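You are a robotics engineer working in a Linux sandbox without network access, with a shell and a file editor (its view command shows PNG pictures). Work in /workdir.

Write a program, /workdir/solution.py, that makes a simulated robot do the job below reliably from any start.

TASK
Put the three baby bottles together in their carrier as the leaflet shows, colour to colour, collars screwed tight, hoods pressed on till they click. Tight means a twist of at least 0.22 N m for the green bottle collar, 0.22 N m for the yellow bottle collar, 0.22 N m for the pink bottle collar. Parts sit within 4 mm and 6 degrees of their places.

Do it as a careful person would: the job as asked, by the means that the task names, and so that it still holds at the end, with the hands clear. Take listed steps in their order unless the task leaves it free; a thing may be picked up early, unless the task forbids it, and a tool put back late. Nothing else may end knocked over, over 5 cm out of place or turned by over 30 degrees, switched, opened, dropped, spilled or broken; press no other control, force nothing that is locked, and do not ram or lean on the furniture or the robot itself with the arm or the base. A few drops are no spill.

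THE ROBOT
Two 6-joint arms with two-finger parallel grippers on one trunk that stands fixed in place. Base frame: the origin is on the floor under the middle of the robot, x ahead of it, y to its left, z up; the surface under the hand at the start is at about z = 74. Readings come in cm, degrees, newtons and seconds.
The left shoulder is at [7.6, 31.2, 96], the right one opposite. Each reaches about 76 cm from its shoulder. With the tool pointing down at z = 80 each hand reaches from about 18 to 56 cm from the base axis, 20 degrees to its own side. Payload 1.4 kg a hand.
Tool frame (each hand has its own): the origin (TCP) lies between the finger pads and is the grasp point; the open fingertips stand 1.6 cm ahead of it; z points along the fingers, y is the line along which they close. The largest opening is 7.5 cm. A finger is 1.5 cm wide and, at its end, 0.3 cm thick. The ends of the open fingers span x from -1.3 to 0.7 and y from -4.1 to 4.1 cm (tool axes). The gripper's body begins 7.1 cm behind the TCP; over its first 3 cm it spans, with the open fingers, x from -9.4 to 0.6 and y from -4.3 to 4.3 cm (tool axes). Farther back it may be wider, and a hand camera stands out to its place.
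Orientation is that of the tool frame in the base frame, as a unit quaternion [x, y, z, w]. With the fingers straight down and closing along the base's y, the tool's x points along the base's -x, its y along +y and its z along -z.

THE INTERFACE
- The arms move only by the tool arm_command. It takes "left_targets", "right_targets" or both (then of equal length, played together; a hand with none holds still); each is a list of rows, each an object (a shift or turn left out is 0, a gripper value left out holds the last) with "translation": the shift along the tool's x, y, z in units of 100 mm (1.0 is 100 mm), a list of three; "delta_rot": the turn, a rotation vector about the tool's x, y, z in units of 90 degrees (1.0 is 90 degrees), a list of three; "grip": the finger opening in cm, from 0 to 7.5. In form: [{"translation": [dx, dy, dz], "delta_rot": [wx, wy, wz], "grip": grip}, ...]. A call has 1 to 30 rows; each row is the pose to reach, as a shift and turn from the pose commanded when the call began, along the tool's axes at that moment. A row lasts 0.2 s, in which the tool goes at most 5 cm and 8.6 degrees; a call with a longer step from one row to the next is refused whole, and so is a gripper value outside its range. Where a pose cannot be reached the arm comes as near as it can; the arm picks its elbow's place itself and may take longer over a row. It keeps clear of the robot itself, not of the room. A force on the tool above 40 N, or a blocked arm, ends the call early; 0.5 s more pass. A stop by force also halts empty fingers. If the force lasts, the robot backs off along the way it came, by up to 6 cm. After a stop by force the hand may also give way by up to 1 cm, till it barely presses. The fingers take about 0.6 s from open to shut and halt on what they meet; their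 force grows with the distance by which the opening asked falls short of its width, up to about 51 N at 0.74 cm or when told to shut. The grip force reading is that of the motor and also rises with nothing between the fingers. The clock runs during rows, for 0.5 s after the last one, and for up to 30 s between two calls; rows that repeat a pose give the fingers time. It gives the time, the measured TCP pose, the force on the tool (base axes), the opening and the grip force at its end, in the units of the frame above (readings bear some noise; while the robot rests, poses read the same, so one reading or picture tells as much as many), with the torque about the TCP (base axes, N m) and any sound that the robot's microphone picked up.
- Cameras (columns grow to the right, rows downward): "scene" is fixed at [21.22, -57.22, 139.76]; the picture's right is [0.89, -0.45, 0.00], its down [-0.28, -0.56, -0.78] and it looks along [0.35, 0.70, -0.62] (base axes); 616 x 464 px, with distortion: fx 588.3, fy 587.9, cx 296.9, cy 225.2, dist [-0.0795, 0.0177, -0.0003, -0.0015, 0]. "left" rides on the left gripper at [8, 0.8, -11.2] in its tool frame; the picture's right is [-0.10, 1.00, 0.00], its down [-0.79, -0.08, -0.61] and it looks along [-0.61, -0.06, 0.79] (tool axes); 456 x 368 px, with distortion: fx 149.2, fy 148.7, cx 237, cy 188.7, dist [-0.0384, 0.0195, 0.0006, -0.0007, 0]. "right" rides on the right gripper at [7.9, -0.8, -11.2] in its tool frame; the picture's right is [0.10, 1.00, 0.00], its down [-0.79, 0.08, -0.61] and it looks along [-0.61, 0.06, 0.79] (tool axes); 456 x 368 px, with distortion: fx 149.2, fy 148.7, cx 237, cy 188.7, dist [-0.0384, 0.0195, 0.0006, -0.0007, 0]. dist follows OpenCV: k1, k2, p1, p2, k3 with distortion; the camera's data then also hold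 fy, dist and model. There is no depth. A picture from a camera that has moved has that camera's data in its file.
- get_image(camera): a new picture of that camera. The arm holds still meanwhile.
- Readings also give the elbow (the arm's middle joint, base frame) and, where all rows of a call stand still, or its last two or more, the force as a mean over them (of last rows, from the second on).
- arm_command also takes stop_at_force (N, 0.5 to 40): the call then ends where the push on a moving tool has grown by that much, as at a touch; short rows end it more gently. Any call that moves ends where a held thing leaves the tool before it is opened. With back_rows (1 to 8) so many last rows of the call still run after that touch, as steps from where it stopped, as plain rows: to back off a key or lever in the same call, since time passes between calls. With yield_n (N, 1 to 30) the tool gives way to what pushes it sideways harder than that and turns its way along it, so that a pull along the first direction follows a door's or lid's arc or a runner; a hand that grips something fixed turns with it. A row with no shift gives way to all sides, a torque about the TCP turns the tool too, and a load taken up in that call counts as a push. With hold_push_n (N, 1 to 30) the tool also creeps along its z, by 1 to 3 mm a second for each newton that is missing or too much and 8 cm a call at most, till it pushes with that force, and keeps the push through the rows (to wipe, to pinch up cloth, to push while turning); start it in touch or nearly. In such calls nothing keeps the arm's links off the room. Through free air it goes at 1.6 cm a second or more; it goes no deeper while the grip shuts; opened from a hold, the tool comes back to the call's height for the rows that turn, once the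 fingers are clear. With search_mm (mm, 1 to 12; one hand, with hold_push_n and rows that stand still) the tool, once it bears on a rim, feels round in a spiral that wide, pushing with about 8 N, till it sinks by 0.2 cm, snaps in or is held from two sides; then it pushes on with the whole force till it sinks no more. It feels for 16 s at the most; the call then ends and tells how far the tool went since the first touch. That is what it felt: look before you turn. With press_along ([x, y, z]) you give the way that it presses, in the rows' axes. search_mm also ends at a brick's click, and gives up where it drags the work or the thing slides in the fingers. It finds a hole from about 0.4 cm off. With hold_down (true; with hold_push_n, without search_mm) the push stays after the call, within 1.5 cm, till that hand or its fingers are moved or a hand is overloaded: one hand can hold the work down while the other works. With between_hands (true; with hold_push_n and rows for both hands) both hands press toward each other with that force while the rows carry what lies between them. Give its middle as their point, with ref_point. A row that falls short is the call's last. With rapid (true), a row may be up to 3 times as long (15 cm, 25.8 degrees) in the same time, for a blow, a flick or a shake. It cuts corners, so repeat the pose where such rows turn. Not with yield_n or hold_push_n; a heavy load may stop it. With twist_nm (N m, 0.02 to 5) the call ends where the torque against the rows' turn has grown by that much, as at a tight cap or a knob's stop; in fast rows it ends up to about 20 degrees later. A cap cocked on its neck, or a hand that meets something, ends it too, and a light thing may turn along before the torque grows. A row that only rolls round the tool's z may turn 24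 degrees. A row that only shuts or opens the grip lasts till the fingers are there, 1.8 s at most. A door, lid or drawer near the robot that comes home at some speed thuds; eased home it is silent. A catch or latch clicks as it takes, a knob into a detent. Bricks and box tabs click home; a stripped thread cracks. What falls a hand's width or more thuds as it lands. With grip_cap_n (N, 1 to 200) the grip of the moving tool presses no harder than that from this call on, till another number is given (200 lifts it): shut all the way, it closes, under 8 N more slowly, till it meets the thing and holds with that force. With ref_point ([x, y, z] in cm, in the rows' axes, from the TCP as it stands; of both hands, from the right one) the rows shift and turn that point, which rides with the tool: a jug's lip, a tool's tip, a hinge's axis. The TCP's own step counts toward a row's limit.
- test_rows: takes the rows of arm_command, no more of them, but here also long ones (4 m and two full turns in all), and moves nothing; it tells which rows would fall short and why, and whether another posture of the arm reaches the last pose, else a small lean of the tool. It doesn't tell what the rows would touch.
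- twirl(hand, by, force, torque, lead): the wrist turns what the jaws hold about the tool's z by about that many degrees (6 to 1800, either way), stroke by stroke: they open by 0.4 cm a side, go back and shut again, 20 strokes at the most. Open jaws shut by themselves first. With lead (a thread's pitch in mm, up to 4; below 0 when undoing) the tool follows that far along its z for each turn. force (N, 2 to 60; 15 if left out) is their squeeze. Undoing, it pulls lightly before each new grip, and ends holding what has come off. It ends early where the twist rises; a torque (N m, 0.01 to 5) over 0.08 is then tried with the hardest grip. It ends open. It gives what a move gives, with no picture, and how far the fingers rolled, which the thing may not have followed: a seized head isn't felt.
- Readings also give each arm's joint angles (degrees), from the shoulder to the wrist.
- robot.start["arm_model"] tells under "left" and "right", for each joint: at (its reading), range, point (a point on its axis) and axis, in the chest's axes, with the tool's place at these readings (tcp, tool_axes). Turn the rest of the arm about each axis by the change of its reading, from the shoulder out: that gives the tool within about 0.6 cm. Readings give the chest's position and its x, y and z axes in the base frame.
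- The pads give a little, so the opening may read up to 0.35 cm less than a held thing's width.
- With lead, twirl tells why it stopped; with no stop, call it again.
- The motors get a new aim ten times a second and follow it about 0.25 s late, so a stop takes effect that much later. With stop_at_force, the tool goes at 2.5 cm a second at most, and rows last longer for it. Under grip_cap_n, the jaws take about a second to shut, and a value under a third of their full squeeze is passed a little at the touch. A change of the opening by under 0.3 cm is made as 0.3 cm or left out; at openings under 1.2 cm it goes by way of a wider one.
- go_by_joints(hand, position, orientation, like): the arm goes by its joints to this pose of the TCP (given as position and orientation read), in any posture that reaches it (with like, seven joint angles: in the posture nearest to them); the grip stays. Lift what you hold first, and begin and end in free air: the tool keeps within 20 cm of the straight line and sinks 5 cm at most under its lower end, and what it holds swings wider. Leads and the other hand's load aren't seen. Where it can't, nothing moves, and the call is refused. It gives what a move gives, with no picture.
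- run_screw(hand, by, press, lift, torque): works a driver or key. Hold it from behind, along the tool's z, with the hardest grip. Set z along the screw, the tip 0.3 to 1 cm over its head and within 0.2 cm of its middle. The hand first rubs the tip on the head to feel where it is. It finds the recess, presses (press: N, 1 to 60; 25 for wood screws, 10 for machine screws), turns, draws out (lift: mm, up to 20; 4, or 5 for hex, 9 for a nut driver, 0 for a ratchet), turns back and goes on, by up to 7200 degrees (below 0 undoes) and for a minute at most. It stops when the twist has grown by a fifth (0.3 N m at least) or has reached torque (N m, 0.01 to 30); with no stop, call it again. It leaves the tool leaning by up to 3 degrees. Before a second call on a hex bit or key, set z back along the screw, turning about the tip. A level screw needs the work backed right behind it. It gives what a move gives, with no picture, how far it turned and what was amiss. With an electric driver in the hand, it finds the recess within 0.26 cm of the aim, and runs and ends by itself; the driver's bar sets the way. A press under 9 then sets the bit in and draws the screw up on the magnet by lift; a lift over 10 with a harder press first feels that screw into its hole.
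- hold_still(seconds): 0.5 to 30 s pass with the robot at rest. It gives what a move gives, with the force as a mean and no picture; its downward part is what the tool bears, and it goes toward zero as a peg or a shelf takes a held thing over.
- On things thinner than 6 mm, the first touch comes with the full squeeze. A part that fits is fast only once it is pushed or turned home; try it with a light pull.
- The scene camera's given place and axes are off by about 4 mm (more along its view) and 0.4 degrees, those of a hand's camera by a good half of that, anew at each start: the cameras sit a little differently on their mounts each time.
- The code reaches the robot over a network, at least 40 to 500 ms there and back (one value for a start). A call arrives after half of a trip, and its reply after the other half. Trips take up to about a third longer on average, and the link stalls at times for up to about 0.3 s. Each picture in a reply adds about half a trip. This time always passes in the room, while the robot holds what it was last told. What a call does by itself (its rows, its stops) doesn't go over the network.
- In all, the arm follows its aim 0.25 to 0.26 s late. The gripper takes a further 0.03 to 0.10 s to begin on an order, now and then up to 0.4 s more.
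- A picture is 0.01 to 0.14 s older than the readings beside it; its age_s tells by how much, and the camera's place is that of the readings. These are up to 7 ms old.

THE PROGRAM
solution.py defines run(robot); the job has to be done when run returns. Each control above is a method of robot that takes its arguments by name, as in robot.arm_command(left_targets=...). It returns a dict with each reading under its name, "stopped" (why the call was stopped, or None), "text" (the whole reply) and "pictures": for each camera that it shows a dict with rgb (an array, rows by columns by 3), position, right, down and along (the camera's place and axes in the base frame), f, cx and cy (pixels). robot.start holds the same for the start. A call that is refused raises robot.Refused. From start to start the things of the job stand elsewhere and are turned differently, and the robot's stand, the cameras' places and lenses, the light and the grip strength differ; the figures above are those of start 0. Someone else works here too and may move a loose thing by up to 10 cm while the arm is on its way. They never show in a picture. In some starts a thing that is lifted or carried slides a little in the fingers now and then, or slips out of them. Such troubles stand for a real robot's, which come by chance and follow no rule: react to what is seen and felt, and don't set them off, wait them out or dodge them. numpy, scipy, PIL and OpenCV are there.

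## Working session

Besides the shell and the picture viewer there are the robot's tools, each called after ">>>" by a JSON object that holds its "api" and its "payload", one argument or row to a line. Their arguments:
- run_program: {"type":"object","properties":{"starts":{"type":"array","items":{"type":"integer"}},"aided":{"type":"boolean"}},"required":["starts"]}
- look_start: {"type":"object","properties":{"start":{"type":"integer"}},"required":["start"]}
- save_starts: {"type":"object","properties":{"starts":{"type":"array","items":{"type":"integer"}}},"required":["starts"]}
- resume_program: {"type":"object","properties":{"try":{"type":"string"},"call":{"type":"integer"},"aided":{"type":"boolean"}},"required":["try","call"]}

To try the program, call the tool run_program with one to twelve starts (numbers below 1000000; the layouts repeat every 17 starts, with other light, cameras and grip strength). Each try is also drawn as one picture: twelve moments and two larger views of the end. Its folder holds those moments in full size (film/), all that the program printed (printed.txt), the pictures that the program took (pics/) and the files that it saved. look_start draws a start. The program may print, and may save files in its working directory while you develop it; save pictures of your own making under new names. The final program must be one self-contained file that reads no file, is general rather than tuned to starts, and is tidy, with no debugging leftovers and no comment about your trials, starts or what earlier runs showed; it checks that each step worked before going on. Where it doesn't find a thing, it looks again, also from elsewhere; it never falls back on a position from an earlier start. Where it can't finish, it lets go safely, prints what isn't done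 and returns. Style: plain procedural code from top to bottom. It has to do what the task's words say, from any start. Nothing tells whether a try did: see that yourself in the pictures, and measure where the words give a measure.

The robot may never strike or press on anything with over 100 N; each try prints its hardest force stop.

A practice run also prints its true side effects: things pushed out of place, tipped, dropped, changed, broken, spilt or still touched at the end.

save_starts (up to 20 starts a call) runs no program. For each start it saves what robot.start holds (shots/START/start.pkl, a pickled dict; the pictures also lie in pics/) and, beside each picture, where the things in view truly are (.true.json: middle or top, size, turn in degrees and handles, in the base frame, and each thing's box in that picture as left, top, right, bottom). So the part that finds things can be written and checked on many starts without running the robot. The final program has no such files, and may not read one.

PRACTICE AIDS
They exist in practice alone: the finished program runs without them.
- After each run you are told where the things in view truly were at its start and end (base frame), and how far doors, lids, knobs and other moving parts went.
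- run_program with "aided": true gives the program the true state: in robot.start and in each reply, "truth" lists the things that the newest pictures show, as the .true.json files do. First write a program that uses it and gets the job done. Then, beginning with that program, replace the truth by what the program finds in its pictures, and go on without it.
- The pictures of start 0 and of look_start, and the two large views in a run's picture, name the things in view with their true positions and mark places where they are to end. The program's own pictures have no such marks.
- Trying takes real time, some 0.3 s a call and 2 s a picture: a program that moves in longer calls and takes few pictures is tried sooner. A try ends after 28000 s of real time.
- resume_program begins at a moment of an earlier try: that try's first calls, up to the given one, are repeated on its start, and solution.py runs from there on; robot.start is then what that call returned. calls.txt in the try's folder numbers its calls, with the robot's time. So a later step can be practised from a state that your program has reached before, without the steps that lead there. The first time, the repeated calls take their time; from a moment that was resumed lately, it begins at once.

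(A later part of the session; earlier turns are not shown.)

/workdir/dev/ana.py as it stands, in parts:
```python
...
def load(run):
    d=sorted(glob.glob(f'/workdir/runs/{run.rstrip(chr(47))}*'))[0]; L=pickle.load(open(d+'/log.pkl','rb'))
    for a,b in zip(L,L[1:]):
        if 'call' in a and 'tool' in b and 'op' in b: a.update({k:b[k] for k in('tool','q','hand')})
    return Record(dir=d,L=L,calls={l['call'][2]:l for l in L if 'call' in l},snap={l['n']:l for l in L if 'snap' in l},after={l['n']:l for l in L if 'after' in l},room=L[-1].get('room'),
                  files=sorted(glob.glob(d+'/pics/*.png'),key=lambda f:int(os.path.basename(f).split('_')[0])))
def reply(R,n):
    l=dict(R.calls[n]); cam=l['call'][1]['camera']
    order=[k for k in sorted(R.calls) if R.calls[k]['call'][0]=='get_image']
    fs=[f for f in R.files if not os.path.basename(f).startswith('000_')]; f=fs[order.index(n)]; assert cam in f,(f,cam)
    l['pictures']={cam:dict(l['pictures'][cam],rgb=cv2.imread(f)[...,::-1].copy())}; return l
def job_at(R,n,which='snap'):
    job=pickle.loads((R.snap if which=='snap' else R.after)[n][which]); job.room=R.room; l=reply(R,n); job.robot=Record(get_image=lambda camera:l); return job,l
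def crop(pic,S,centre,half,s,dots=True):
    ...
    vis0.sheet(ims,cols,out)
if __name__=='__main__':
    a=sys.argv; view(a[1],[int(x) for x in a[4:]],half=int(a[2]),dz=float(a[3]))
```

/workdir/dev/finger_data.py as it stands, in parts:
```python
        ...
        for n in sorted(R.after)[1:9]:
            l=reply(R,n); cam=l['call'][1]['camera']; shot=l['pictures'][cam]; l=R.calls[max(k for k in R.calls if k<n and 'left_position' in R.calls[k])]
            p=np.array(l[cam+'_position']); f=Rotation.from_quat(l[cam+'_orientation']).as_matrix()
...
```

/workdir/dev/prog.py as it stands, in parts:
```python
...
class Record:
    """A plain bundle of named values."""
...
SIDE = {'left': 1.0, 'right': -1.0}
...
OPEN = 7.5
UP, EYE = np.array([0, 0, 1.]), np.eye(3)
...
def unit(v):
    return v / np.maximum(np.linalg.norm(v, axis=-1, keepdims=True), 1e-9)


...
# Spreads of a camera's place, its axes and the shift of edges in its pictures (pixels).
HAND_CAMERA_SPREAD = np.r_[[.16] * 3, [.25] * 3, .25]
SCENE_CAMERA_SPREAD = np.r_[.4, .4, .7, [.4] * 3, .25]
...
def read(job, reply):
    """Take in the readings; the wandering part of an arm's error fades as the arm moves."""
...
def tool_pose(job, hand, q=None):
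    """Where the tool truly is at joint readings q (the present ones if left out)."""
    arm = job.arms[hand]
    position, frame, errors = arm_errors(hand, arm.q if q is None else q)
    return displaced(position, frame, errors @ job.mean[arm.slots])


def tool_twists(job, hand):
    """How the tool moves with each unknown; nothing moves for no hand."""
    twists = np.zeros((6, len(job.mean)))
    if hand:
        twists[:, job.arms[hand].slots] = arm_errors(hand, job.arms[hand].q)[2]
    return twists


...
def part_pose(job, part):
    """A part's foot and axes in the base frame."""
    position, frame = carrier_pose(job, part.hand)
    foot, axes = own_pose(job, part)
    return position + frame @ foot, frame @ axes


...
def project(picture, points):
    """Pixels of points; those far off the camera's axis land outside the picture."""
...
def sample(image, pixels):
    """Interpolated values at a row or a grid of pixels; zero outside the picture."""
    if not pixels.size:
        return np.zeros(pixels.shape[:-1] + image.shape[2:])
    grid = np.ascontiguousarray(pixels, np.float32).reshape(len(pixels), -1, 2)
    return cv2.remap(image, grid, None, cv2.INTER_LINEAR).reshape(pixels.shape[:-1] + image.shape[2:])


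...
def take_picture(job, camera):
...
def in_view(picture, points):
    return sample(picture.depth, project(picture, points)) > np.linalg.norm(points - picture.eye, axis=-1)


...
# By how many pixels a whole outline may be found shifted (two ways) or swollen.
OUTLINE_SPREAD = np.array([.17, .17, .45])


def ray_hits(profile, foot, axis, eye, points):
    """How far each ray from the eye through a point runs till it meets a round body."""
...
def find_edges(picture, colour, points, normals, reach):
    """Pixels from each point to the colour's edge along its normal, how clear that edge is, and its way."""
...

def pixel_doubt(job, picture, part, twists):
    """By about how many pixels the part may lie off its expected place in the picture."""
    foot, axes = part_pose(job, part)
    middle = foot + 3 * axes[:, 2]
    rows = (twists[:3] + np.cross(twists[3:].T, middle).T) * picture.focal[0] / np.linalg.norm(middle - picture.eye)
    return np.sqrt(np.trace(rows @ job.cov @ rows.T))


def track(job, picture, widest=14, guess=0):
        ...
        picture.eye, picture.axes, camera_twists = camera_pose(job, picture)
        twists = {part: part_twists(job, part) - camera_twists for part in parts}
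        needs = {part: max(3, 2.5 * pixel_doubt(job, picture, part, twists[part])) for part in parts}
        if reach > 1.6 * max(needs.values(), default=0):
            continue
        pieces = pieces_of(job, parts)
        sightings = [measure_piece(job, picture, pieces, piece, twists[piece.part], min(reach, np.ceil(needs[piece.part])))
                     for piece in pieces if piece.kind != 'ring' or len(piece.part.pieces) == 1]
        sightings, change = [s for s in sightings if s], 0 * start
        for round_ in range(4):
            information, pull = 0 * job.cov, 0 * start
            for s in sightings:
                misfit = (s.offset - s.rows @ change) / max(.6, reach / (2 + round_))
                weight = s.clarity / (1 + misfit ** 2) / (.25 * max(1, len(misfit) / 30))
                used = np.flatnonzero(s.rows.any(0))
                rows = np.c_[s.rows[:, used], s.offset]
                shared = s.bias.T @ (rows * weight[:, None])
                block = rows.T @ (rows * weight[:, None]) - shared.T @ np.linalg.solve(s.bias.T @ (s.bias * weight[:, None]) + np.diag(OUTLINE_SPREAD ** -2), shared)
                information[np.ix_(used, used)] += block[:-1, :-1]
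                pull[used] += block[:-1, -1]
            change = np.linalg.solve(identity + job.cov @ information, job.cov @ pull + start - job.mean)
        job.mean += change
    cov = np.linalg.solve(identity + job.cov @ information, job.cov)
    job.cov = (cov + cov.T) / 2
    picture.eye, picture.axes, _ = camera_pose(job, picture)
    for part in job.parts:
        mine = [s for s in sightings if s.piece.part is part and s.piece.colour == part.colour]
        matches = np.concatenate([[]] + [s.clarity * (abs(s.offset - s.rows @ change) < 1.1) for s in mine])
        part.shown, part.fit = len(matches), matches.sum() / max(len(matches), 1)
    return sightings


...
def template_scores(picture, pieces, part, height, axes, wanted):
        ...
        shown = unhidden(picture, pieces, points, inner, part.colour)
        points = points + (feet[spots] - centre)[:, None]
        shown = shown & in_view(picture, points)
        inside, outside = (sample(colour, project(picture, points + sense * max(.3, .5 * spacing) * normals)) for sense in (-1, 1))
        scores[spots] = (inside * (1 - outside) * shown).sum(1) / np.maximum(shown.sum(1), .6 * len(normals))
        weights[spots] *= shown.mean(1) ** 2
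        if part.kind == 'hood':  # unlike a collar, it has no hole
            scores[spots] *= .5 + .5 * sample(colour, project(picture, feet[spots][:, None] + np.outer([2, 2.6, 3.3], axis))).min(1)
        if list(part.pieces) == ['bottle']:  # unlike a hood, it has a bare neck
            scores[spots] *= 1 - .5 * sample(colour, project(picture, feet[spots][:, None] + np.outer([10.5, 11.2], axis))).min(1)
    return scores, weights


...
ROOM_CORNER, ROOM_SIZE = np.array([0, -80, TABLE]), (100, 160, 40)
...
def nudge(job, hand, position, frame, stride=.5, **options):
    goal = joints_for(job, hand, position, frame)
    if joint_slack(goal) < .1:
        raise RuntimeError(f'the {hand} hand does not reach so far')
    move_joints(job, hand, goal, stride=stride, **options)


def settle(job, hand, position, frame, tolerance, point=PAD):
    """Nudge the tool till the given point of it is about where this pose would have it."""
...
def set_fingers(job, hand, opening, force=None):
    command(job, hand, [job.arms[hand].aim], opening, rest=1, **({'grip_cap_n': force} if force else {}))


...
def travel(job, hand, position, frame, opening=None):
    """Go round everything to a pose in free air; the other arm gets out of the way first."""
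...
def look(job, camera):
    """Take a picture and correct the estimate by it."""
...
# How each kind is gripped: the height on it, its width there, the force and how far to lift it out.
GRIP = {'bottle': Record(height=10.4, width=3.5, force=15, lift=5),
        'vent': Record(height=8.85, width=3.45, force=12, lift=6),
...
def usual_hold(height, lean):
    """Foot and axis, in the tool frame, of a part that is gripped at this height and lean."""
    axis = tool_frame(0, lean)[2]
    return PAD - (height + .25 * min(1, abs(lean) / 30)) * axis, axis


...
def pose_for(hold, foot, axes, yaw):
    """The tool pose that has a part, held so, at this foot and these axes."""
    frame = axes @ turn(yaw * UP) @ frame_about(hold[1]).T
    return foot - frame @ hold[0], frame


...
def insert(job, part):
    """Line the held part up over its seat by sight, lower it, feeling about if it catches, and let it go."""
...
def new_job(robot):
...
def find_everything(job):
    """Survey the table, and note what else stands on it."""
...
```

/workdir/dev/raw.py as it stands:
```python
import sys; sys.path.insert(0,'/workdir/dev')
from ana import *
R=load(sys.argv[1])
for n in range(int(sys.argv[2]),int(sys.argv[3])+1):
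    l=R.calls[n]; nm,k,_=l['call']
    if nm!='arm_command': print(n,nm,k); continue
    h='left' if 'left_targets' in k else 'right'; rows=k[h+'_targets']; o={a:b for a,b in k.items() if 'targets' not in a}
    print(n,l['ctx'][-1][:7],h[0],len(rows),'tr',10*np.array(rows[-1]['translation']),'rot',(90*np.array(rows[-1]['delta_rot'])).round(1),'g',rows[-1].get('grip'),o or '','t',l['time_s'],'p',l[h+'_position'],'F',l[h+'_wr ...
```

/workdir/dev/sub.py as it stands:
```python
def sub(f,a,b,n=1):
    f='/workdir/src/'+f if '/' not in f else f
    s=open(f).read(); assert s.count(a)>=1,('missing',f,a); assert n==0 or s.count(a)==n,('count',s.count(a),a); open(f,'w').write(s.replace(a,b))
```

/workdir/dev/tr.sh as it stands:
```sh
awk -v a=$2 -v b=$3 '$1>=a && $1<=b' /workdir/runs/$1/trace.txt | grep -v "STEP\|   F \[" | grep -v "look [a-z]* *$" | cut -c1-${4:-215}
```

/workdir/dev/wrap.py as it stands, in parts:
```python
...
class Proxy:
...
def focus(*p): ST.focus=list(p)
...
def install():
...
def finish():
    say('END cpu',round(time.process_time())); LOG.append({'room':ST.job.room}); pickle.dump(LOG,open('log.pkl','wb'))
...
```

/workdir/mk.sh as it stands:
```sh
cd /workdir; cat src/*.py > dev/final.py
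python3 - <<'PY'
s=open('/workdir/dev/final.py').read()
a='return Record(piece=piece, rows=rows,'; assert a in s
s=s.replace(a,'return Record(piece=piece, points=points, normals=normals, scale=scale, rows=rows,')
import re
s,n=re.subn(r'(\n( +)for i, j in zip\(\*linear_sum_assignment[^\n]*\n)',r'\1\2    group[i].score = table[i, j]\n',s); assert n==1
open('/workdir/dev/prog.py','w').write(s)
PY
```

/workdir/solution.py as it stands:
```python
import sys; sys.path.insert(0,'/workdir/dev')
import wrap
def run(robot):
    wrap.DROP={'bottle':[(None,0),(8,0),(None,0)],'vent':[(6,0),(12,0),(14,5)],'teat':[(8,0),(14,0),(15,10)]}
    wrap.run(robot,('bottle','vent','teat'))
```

```bash
cd /workdir && cat > /tmp/e6.py <<'EOF'
import sys,re; sys.path.insert(0,'/workdir/dev')
from sub import sub
sub('b_est.py',"HAND_CAMERA_SPREAD = np.r_[[.16] * 3, [.25] * 3, .25]","HAND_CAMERA_SPREAD = np.r_[.15, .15, .3, [.25] * 3, .25]")
sub('g_plan.py',"'bottle': Record(height=10.4,","'bottle': Record(height=10.5,")
sub('c_vis.py','''OUTLINE_SPREAD = np.array([.17, .17, .45])
''','''OUTLINE_SPREAD = np.array([.17, .17, .45])
# Corners of the outline that the end of a wide open finger shows to its camera, in the tool frame.
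FINGERTIP = np.array([(-2, 3.82, 0), (-.56, 3.82, 1.6), (.52, 3.82, 1.6), (.52, 4.11, 1.6), (.52, 4.38, 0)])
''')
sub('c_vis.py','''def pixel_doubt(''','''def measure_finger(job, picture, side, twists, reach):
    """The same for a wide open finger in its own camera's picture; it tells how that camera is mounted."""
    if not picture.hand or job.arms[picture.hand].opening < OPEN - .1:
        return None
    position, frame = tool_pose(job, picture.hand)
    corners = position + FINGERTIP * [1, side, 1] @ frame.T
    points = np.linspace(corners[:-1], corners[1:], 9)[1::2]
    normals = side * unit(np.cross(np.diff(corners, axis=0), points - picture.eye))
    points, normals = points.reshape(-1, 3), normals.reshape(-1, 3)
    offset, clarity, way, scale = find_edges(picture, 'dark', points, normals, min(reach, 9))
    rows = scale[:, None] * (np.c_[normals, np.cross(points, normals)] @ twists)
    return Record(piece=None, rows=rows, offset=offset, clarity=clarity, bias=np.c_[way, np.ones(len(way))])


def pixel_doubt(''')
sub('c_vis.py','''        sightings, change = [s for s in sightings if s], 0 * start
''','''        sightings += [measure_finger(job, picture, side, tool_twists(job, picture.hand) - camera_twists, reach) for side in (-1, 1)]
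        sightings, change = [s for s in sightings if s], 0 * start
''')
sub('c_vis.py',"if s.piece.part is part and","if s.piece and s.piece.part is part and")
sub('c_vis.py','''matches.sum() / max(len(matches), 1)
    return sightings
''','''matches.sum() / max(len(matches), 1)
''')
EOF
grep -n "= track(\|return track(" src/*.py dev/*.py | grep -v "prog.py\|final.py" | head; python3 /tmp/e6.py; sh mk.sh; cat > dev/resurvey.py <<'EOF'
"""replay the first survey of a run with the present code"""
import sys; sys.path.insert(0,'/workdir/dev')
from ana import *
def resurvey(run):
    R=load(run); ns=iter(sorted(R.after)[:9]); first=R.calls[min(R.calls)]; st={}
    job=new_job(Record(start=first if 'left_position' in first else R.calls[min(k for k in R.calls if 'left_position' in R.calls[k])]))
    order=sorted(R.after)[:9]; pos=[0]
    def advance(job,*a,**k):
        n=order[pos[0]]
        for c in sorted(R.calls):
            if (order[pos[0]-1] if pos[0] else 0)<c<n and 'left_position' in R.calls[c]: read(job,R.calls[c]); job.reply=R.calls[c]
    def get_image(camera):
        l=reply(R,order[pos[0]]); pos[0]+=1; return l
    job.robot=Record(get_image=get_image); prog.travel=advance; prog.park=advance
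    prog.find_everything(job); return R,job
if __name__=='__main__':
  for run in sys.argv[1:]:
    R,job=resurvey(run); out=[]
    for h in SIDE:
        d=job.mean[job.cameras[h]]; out.append(f'{h} mount {d[:6]} sd {np.sqrt(np.diag(job.cov)[job.cameras[h]][:3])}')
    n0=[l['n'] for l in R.L if l.get('what')=='vent']; n0=n0[0] if n0 else 200
    print(run,*out, 'blocked' if min(job.room[tuple((part_pose(job,p)[0]-ROOM_CORNER)[:2].astype(int))][5] for p in job.parts)<2 else '',flush=True)
EOF
(python3 dev/resurvey.py 041_start22 039_start17 041_start19 & python3 dev/resurvey.py 041_start29 039_start15 038_start4; wait)
```

```text
041_start22 left mount [ 0.12 -0.04 -0.93 -0.04  0.01 -0.19] sd [0.06 0.06 0.03] right mount [ 0.21  0.19  0.23 -0.15  0.19 -0.01] sd [0.06 0.06 0.03] 
041_start29 left mount [ 0.11 -0.03  0.39 -0.06  0.   -0.13] sd [0.06 0.06 0.02] right mount [-0.01 -0.18 -0.05  0.04  0.05 -0.07] sd [0.06 0.06 0.03] 
039_start17 left mount [-0.23  0.32 -0.4  -0.23 -0.18 -0.03] sd [0.06 0.06 0.02] right mount [ 0.05  0.14 -0.51 -0.08  0.09 -0.11] sd [0.06 0.06 0.03] 
039_start15 left mount [ 0.24 -0.   -0.27 -0.07  0.05  0.06] sd [0.06 0.06 0.03] right mount [ 0.    0.12  0.14 -0.02 -0.11  0.02] sd [0.06 0.06 0.03] 
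041_start19 left mount [-0.03 -0.06  0.33 -0.02  0.02 -0.15] sd [0.06 0.06 0.02] right mount [ 0.09  0.08 -0.48 -0.08  0.06  0.07] sd [0.06 0.06 0.03] 
038_start4 left mount [-0.09  0.19  0.35 -0.16 -0.15 -0.07] sd [0.06 0.06 0.03] right mount [-0.07  0.18  0.03 -0.04  0.03 -0.16] sd [0.06 0.06 0.03] 
```

```bash
cd /workdir && for s in 28 29 22 19; do echo == $s; grep "FORCED\|LANDED\|sought\| plan \|TROUBLE" runs/041_start$s/trace.txt | awk '/FORCED/{f=1} f' | head -12 | cut -c1-190; done
```

```text
== 28
61 FORCED DROP bottle [34. 10. 74.] 8 0
67  LANDED (array([26.5, 16.8, 76.7]), 90)
67 TROUBLE forced drop
88   sought yellow bottle [32.34 14.26 76.73] lying 156 centre [27.21 16.51 76.74] true (array([26.5, 16.8, 76.7]), 90)
88  plan left lean -90 yaw 180 way [0. 0. 1.] cost 10.5 at [32.34 14.26 76.73] lying 156 detour ['[45.96 26.04 76.7 ] lying 135']
107 TROUBLE the fingers missed the yellow bottle
130   sought yellow bottle [24.91 17.4  76.72] lying -19 centre [30.19 15.53 76.72] true (array([26.7, 16.9, 76.6]), 91)
130 TROUBLE no hand can take the yellow bottle to its place
152   sought yellow bottle [24.94 17.36 76.71] lying -19 centre [30.22 15.51 76.72] true (array([26.7, 16.9, 76.6]), 91)
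152  plan left lean 20 yaw 315 way [0. 0. 1.] cost 0.5 at [38.44  2.57 73.95] detour []
185  plan right lean -90 yaw 180 way [0. 0. 1.] cost 15.0 at [24.93 17.36 76.71] lying -19 detour ['[37.96  5.96 76.7 ] lying -135']
211 TROUBLE the fingers missed the yellow bottle
== 29
34 FORCED DROP teat [42. -6. 74.] 8 0
40  LANDED (array([42.2, -5.4, 76.1]), 0)
40 TROUBLE forced drop
62   sought white teat [42.05 -6.39 74.04] centre [42.05 -6.39 76.12] true (array([42.2, -5.4, 76.1]), 0)
62  plan left lean 35 yaw 345 way [0. 0. 1.] cost 1.7 at [63.05 19.23 73.98] detour []
94  plan left lean 20 yaw 0 way [0. 0. 1.] cost 0.7 at [36.59 27.03 73.99] detour []
103 TROUBLE the left arm was stopped: stopped in row 6 (left hand): the held thing left the tool; the commanded pose is now the measured one
124   sought yellow bottle [36.96 27.18 73.99] centre [36.96 27.18 79.59] true (array([36.9, 28.2, 79.6]), 0)
124  plan left lean 30 yaw 0 way [0. 0. 1.] cost 1.3 at [36.96 27.18 73.99] detour []
136 FORCED DROP bottle [38. 24. 74.] 8 0
140  LANDED (array([46.1, 24.3, 76.7]), 90)
140 TROUBLE forced drop
== 22
121 FORCED DROP bottle [26. -6. 74.] 8 0
127  LANDED (array([30.1,  1.3, 76.7]), 90)
127 TROUBLE forced drop
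148   sought yellow bottle [32.04  2.97 76.7 ] lying -138 centre [27.9 -0.8 76.7] true (array([30.1,  1.3, 76.7]), 90)
148 TROUBLE no hand can take the yellow bottle to its place
170   sought yellow bottle [32.08  2.97 76.72] lying -138 centre [27.93 -0.8  76.72] true (array([30.1,  1.3, 76.7]), 90)
170 TROUBLE no hand can take the yellow bottle to its place
192   sought yellow bottle [32.05  2.99 76.7 ] lying -138 centre [27.91 -0.79 76.7 ] true (array([30.1,  1.3, 76.7]), 90)
192  plan left lean 10 yaw 0 way [0. 0. 1.] cost 0.1 at [42.37 29.51 73.94] detour []
210 TROUBLE the fingers missed the green bottle
233   sought green bottle [42.37 29.52 73.98] centre [42.37 29.52 79.58] true (array([42.3, 29.6, 79.6]), 0)
233  plan left lean 0 yaw 0 way [0. 0. 1.] cost 0.2 at [42.37 29.52 73.98] detour []
== 19
136 FORCED DROP bottle [38. 16. 74.] 8 0
140  LANDED (array([44.9,  7. , 76.7]), 90)
140 TROUBLE forced drop
161   sought pink bottle [47.4   6.28 76.73] lying 166 centre [41.96  7.63 76.73] true (array([44.9,  7. , 76.7]), 90)
161  plan right lean 50 yaw 0 way [0. 0. 1.] cost 8.5 at [47.4   6.28 76.73] lying 166 detour []
180 TROUBLE the fingers missed the pink bottle
205   sought pink bottle [39.56  8.23 76.72] lying -14 centre [45.    6.9  76.73] true (array([44.9,  7. , 76.7]), 90)
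205 TROUBLE no hand can take the pink bottle to its place
227   sought pink bottle [47.41  6.29 76.73] lying 166 centre [41.97  7.64 76.73] true (array([44.9,  7. , 76.7]), 90)
227 TROUBLE no hand can take the yellow bottle to its place
249   sought yellow bottle [32.91 49.73 74.01] centre [32.91 49.73 79.61] true (array([33.1, 49.8, 79.6]), 0)
249 TROUBLE no hand can take the yellow bottle to its place
```

```bash
cd /workdir && cat > /tmp/t.py <<'EOF'
import sys; sys.path.insert(0,'/workdir/dev')
from ana import *
rows=[]
for run,a,b,c in [('041_start28',67,88,(26.5,16.8,76.7)),('041_start22',127,148,(30.1,1.3,76.7)),('041_start19',140,161,(44.9,7,76.7))]:
    R=load(run); ims=[]
    for n in [n for n in sorted(R.after) if a<n<=b]:
        job,l=job_at(R,n,'after'); pic=take_picture(job,l['call'][1]['camera'])
        if not in_view(pic,np.array([c]))[0]: continue
        half=int(10*pic.focal[0]/np.linalg.norm(pic.eye-c)); im=crop(pic,[],c,half,90/half); pic.image=np.dstack([pic.maps['wood']*255]*3); w=crop(pic,[],c,half,90/half)
        ims.append(np.vstack([cv2.resize(im,(180,180)),cv2.resize(w,(180,180))[30:150]]))
    rows.append(np.hstack((ims+[0*ims[0]]*7)[:7]))
cv2.imwrite('view/a.png',np.vstack(rows)[...,::-1])
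EOF
python3 /tmp/t.py
```

```text
(no output)
```

View /workdir/view/a.png

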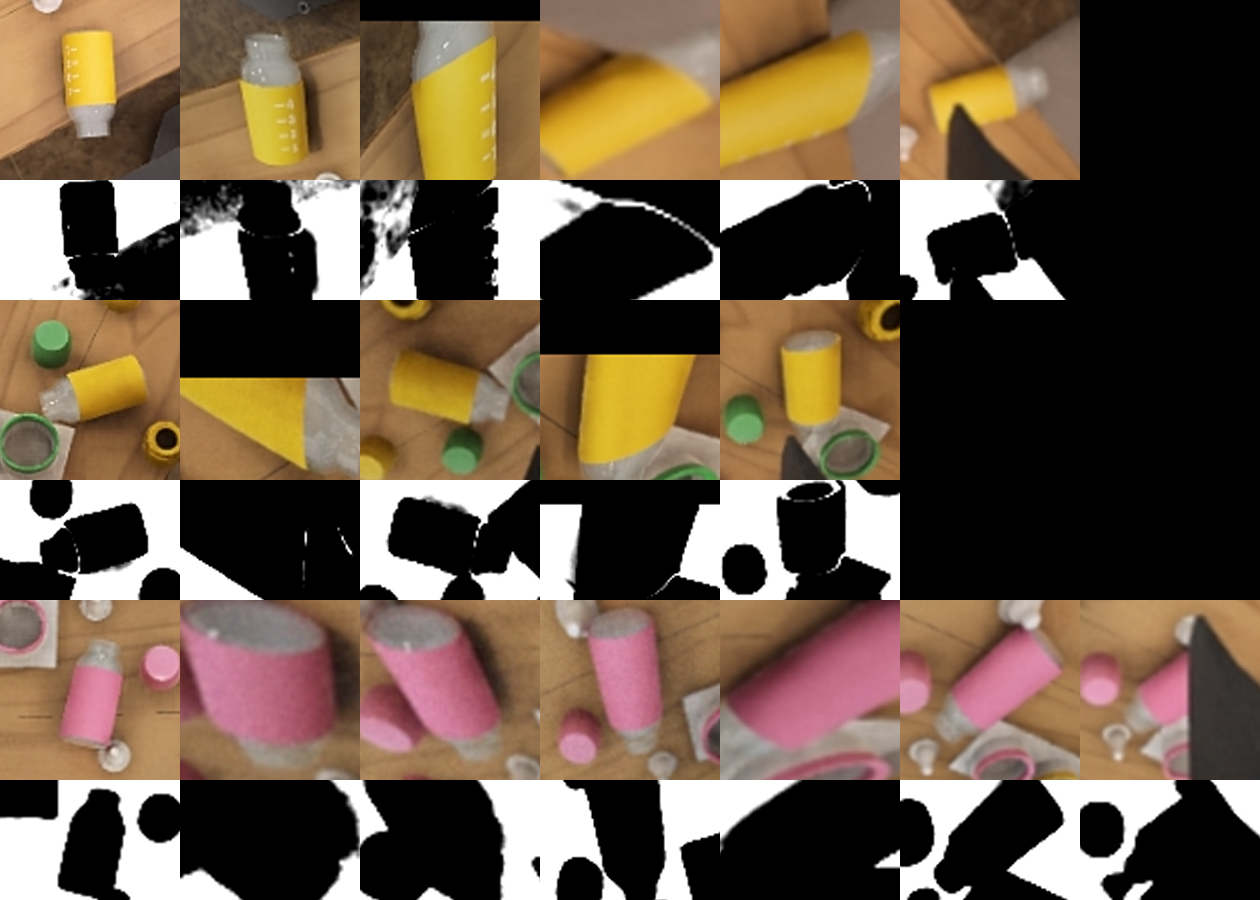

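```bash
cd /workdir && sh dev/tr.sh 041_start28 88 108 200; python3 dev/raw.py 041_start28 92 107 | cut -c1-170; grep "sought\| plan \|TROUBLE" runs/041_start29/trace.txt | awk '$1>140' | head -8 | cut -c1-190
```

```text
88   look right  stray ry:55/0.2
88   sought yellow bottle [32.34 14.26 76.73] lying 156 centre [27.21 16.51 76.74] true (array([26.5, 16.8, 76.7]), 90)
88 SURVEY [('by', 0.77)]
88 FIT yellow bottle -> yellow try 2 t 168.8 cpu 41
88  plan left lean -90 yaw 180 way [0. 0. 1.] cost 10.5 at [32.34 14.26 76.73] lying 156 detour ['[45.96 26.04 76.7 ] lying 135']
91   look left bottle 86/0.94 tilt 90.0/90 e[ 0.72 -0.29  0.04]
94   look left bottle 70/0.87 tilt 90.0/90 e[ 0.72 -0.29  0.04]
99   look left bottle 64/0.82 tilt 90.0/91 e[ 0.55 -0.17  0.13]
104   look left bottle 68/0.82 tilt 90.0/91 e[ 0.56 -0.21  0.13]
107  DOUBT yellow bottle
107 TROUBLE the fingers missed the yellow bottle
107  back_out left
92 pick l 8 tr [0.07 0.05 1.96] rot [-0.5  0.1 -0.4] g None {'stop_at_force': 20} t 197.7 p [21.58, 19.01, 80.88] F [0.1, 1.2, 2.7] op 5.58 0.0 
93 pick l 10 tr [-0.12  0.04  2.49] rot [-0.2 -0.1 -0.2] g None {'stop_at_force': 20} t 200.3 p [21.51, 18.98, 78.46] F [1.4, 1.7, 2.4] op 5.58 0.1 
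94 get_image {'camera': 'left'}
95 settle l 6 tr [-0.05  0.03  0.55] rot [-0.2  0.2 -0.1] g None  t 202.3 p [21.48, 19.04, 77.87] F [0.4, -0.2, 3.4] op 5.58 0.2 
96 settle l 5 tr [-0.09  0.01 -0.  ] rot [-0.1  0.   0. ] g None  t 203.9 p [21.58, 18.97, 77.8] F [-2.8, 3.0, 1.5] op 5.58 0.0 
97 pick l 2 tr [0. 0. 0.] rot [0. 0. 0.] g 0.0 {'grip_cap_n': 15} t 207.8 p [21.41, 19.02, 77.85] F [-1.9, 1.4, 2.5] op 2.52 23.0 
98 pick l 2 tr [0. 0. 0.] rot [0. 0. 0.] g 5.6  t 210.0 p [21.27, 18.93, 77.93] F [0.1, 0.2, -0.6] op 5.58 0.1 
99 get_image {'camera': 'left'}
100 settle l 8 tr [ 0.06 -0.26 -0.17] rot [ 0.2 -0.1 -3.8] g None  t 212.5 p [21.43, 18.89, 77.85] F [2.2, -2.0, -2.0] op 5.58 0.0 
101 settle l 5 tr [-0.03 -0.07 -0.09] rot [-0.  -0.2 -0.1] g None  t 214.1 p [21.48, 18.74, 77.95] F [2.6, -0.7, -2.5] op 5.58 0.0 
102 pick l 2 tr [0. 0. 0.] rot [0. 0. 0.] g 0.0 {'grip_cap_n': 15} t 217.4 p [21.34, 18.81, 77.95] F [1.2, -0.3, -0.9] op 2.31 10.8 
103 pick l 2 tr [0. 0. 0.] rot [0. 0. 0.] g 5.6  t 218.6 p [21.4, 18.87, 77.97] F [1.1, -1.8, -0.7] op 5.61 0.1 
104 get_image {'camera': 'left'}
105 settle l 5 tr [-0.06  0.15 -0.12] rot [ 0.1 -0.1  0.4] g None  t 220.5 p [21.61, 18.8, 78.07] F [0.5, -1.1, -3.5] op 5.61 0.0 
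106 pick l 2 tr [0. 0. 0.] rot [0. 0. 0.] g 0.0 {'grip_cap_n': 15} t 223.7 p [21.68, 18.78, 78.07] F [-3.2, 1.9, -0.4] op 2.28 17.8 
107 pick l 2 tr [0. 0. 0.] rot [0. 0. 0.] g 5.6  t 224.9 p [21.7, 18.8, 78.08] F [-0.8, 0.0, -0.1] op 5.61 0.0 
161   sought yellow bottle [48.77 22.8  76.75] lying 171 centre [43.24 23.66 76.76] true (array([46.1, 24.3, 76.7]), 90)
161  plan left lean -40 yaw 180 way [0. 0. 1.] cost 9.2 at [48.77 22.8  76.75] lying 171 detour ['[38. 24. 74.]']
177 TROUBLE the fingers missed the yellow bottle
200   sought yellow bottle [48.81 22.75 76.73] lying 171 centre [43.28 23.64 76.73] true (array([46.1, 24.3, 76.7]), 90)
200  plan left lean 30 yaw 315 way [0. 0. 1.] cost 1.2 at [42.76  1.07 73.99] detour []
253  plan left lean -85 yaw 180 way [0. 0. 1.] cost 9.7 at [48.81 22.77 76.73] lying 171 detour ['[41.96 29.96 76.7 ] lying -135']
270 TROUBLE the fingers missed the yellow bottle
293   sought yellow bottle [48.89 23.24 76.73] lying 171 centre [43.37 24.14 76.74] true (array([46.2, 24.8, 76.6]), 91)
```

```bash
cd /workdir && python3 - <<'EOF'
import sys; sys.path.insert(0,'/workdir/dev')
from sub import sub
sub('c_vis.py',"""scores[spots] *= 1 - .5 * sample(colour, project(picture, feet[spots][:, None] + np.outer([10.5, 11.2], axis))).min(1)""",
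"""scores[spots] *= .5 + .5 * sample(picture.maps['plain'], project(picture, feet[spots][:, None] + np.outer([10.3, 11], axis))).max(1)""")
sub('c_vis.py',"# unlike a hood, it has a bare neck","# its top end is a bare neck")
EOF
sh mk.sh; cat > dev/exp_pivot.py <<'EOF'
import sys,glob,pickle; sys.path.insert(0,'/workdir/dev')
import wrap, prog
from prog import *
def run(robot):
    wrap.install(); L=pickle.load(open('/workdir/runs/041_start28/log.pkl','rb'))
    l=[l for l in L if 'step' in l and l['n']==88][-1]; job=pickle.loads(l['step']); job.room=L[-1]['room']; job.robot=wrap.Proxy(robot); wrap.ST.n=88; wrap.ST.job=job
    part=[p for p in job.parts if p.kind=='bottle' and p.colour=='yellow'][0]; hand='left'; wrap.focus(part)
    foot,axis=usual_hold(10.2,-90); hold=(foot-[0,0,.7],axis)
    def pose(h):
        p,f=pose_for(hold,*part_pose(job,part),180); return p+h*UP,f
    def tell(tag):
        job.robot.get_image(camera=hand); t=[t for t in wrap.ST.truth if t['name'].startswith('yellow sl')]
        print(tag,'op',job.arms[hand].opening,'gf',job.reply[hand+'_grip_force'],'tcp',tool_pose(job,hand)[0].round(1),[(x['centre'],x['tilt']) for x in t])
    try:
        prog.travel(job,hand,*pose(5),opening=5.6); prog.look(job,hand); nudge(job,hand,*pose(2)); prog.look(job,hand); prog.settle(job,hand,*pose(0),.13)
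        p,f=pose(0); set_fingers(job,hand,0,8); tell('shut')
        def go(q,**k):
            try: nudge(job,hand,q,f,**k)
            except RuntimeError as e: print(str(e)[:90])
        go(p+3*UP); tell('up3'); go(p+12*UP+[8,0,0],stride=1); go(p+12*UP+[8,0,0]); tell('up12')
        for F in (6,4,3,2,1.5,1):
            try: set_fingers(job,hand,0,F)
            except RuntimeError as e: print(str(e)[:90])
            job.robot.hold_still(seconds=2); tell(f'F{F}')
        job.robot.hold_still(seconds=10); tell('later')
        set_fingers(job,hand,0,15); tell('tight')
    except Exception as e: print(repr(e))
    wrap.finish()
EOF
echo "import sys; sys.path.insert(0,'/workdir/dev')
from exp_pivot import run" > solution.py
```

```text
(no output)
```

>>> {"api": "resume_program", "payload": {
  "try": "041_start28",
  "call": 88,
  "aided": true
}}

```text
start 28: the program crashed; ended at 169 s after 0 calls; force stops 0; side effects: none; picture: runs/042_start28/film.png
truly, at the start (base frame, cm): bottle carrier middle [48.0, 10.0, 75.9], turned -90.0 degrees; green sleeved bottle middle [34.3, 28.9, 79.6], turned 122.0 degrees; vent tube middle [41.8, 44.6, 79.3], turned -98.0 degrees; teat middle [47.5, -7.9, 76.1], turned 147.0 degrees; yellow sleeved bottle middle [58.3, 17.3, 79.6], turned 59.0 degrees; vent tube middle [48.3, 43.7, 79.3], turned -98.0 degrees; teat middle [37.6, 16.9, 76.1], turned 48.0 degrees; pink sleeved bottle middle [37.8, 2.9, 79.6], turned 119.0 degrees; vent tube middle [54.7, 42.8, 79.3], turned -98.0 degrees; teat middle [29.9, -18.1, 76.1], turned 139.0 degrees; green bottle collar middle [30.7, -32.9, 75.3], turned -167.0 degrees; green bottle hood middle [37.1, -24.1, 76.0], turned -99.0 degrees; yellow bottle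 collar middle [36.5, -7.3, 75.3], turned -148.0 degrees; yellow bottle hood middle [57.8, 3.5, 76.0], turned -152.0 degrees; pink bottle collar middle [56.3, -10.8, 75.3], turned -127.0 degrees; pink bottle hood middle [51.0, -19.4, 76.0], turned 164.0 degrees
truly, at the end (base frame, cm): bottle carrier middle [48.0, 10.0, 75.9], turned -90.0 degrees; green sleeved bottle middle [48.0, 18.0, 80.3], turned 106.0 degrees; vent tube middle [41.8, 44.6, 79.3], turned -98.0 degrees; teat middle [47.5, -7.9, 76.1], turned 147.0 degrees; yellow sleeved bottle middle [26.5, 16.8, 76.7], turned 67.0 degrees; vent tube middle [48.3, 43.7, 79.3], turned -98.0 degrees; teat middle [37.6, 16.9, 76.1], turned 48.0 degrees; pink sleeved bottle middle [37.8, 2.9, 79.6], turned 119.0 degrees; vent tube middle [54.7, 42.8, 79.3], turned -98.0 degrees; teat middle [29.9, -18.1, 76.1], turned 139.0 degrees; green bottle collar middle [30.7, -32.9, 75.3], turned -167.0 degrees; green bottle hood middle [37.1, -24.1, 76.0], turned -99.0 degrees; yellow bottle collar middle [36.5, -7.3, 75.3], turned -148.0 degrees; yellow bottle hood middle [57.8, 3.5, 76.0], turned -152.0 degrees; pink bottle collar middle [56.3, -10.8, 75.3], turned -127.0 degrees; pink bottle hood middle [51.0, -19.4, 76.0], turned 164.0 degrees
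Traceback (most recent call last):
  File "/workdir/dev/exp_pivot.py", line 6, in run
    l=[l for l in L if 'step' in l and l['n']==88][-1]; job=pickle.loads(l['step']); job.room=L[-1]['room']; job.robot=wrap.Proxy(robot); wrap.ST.n=88; wrap.ST.job=job
      ~~~~~~~~~~~~~~~~~~~~~~~~~~~~~~~~~~~~~~~~~~~~^^^^
IndexError: list index out of range
```

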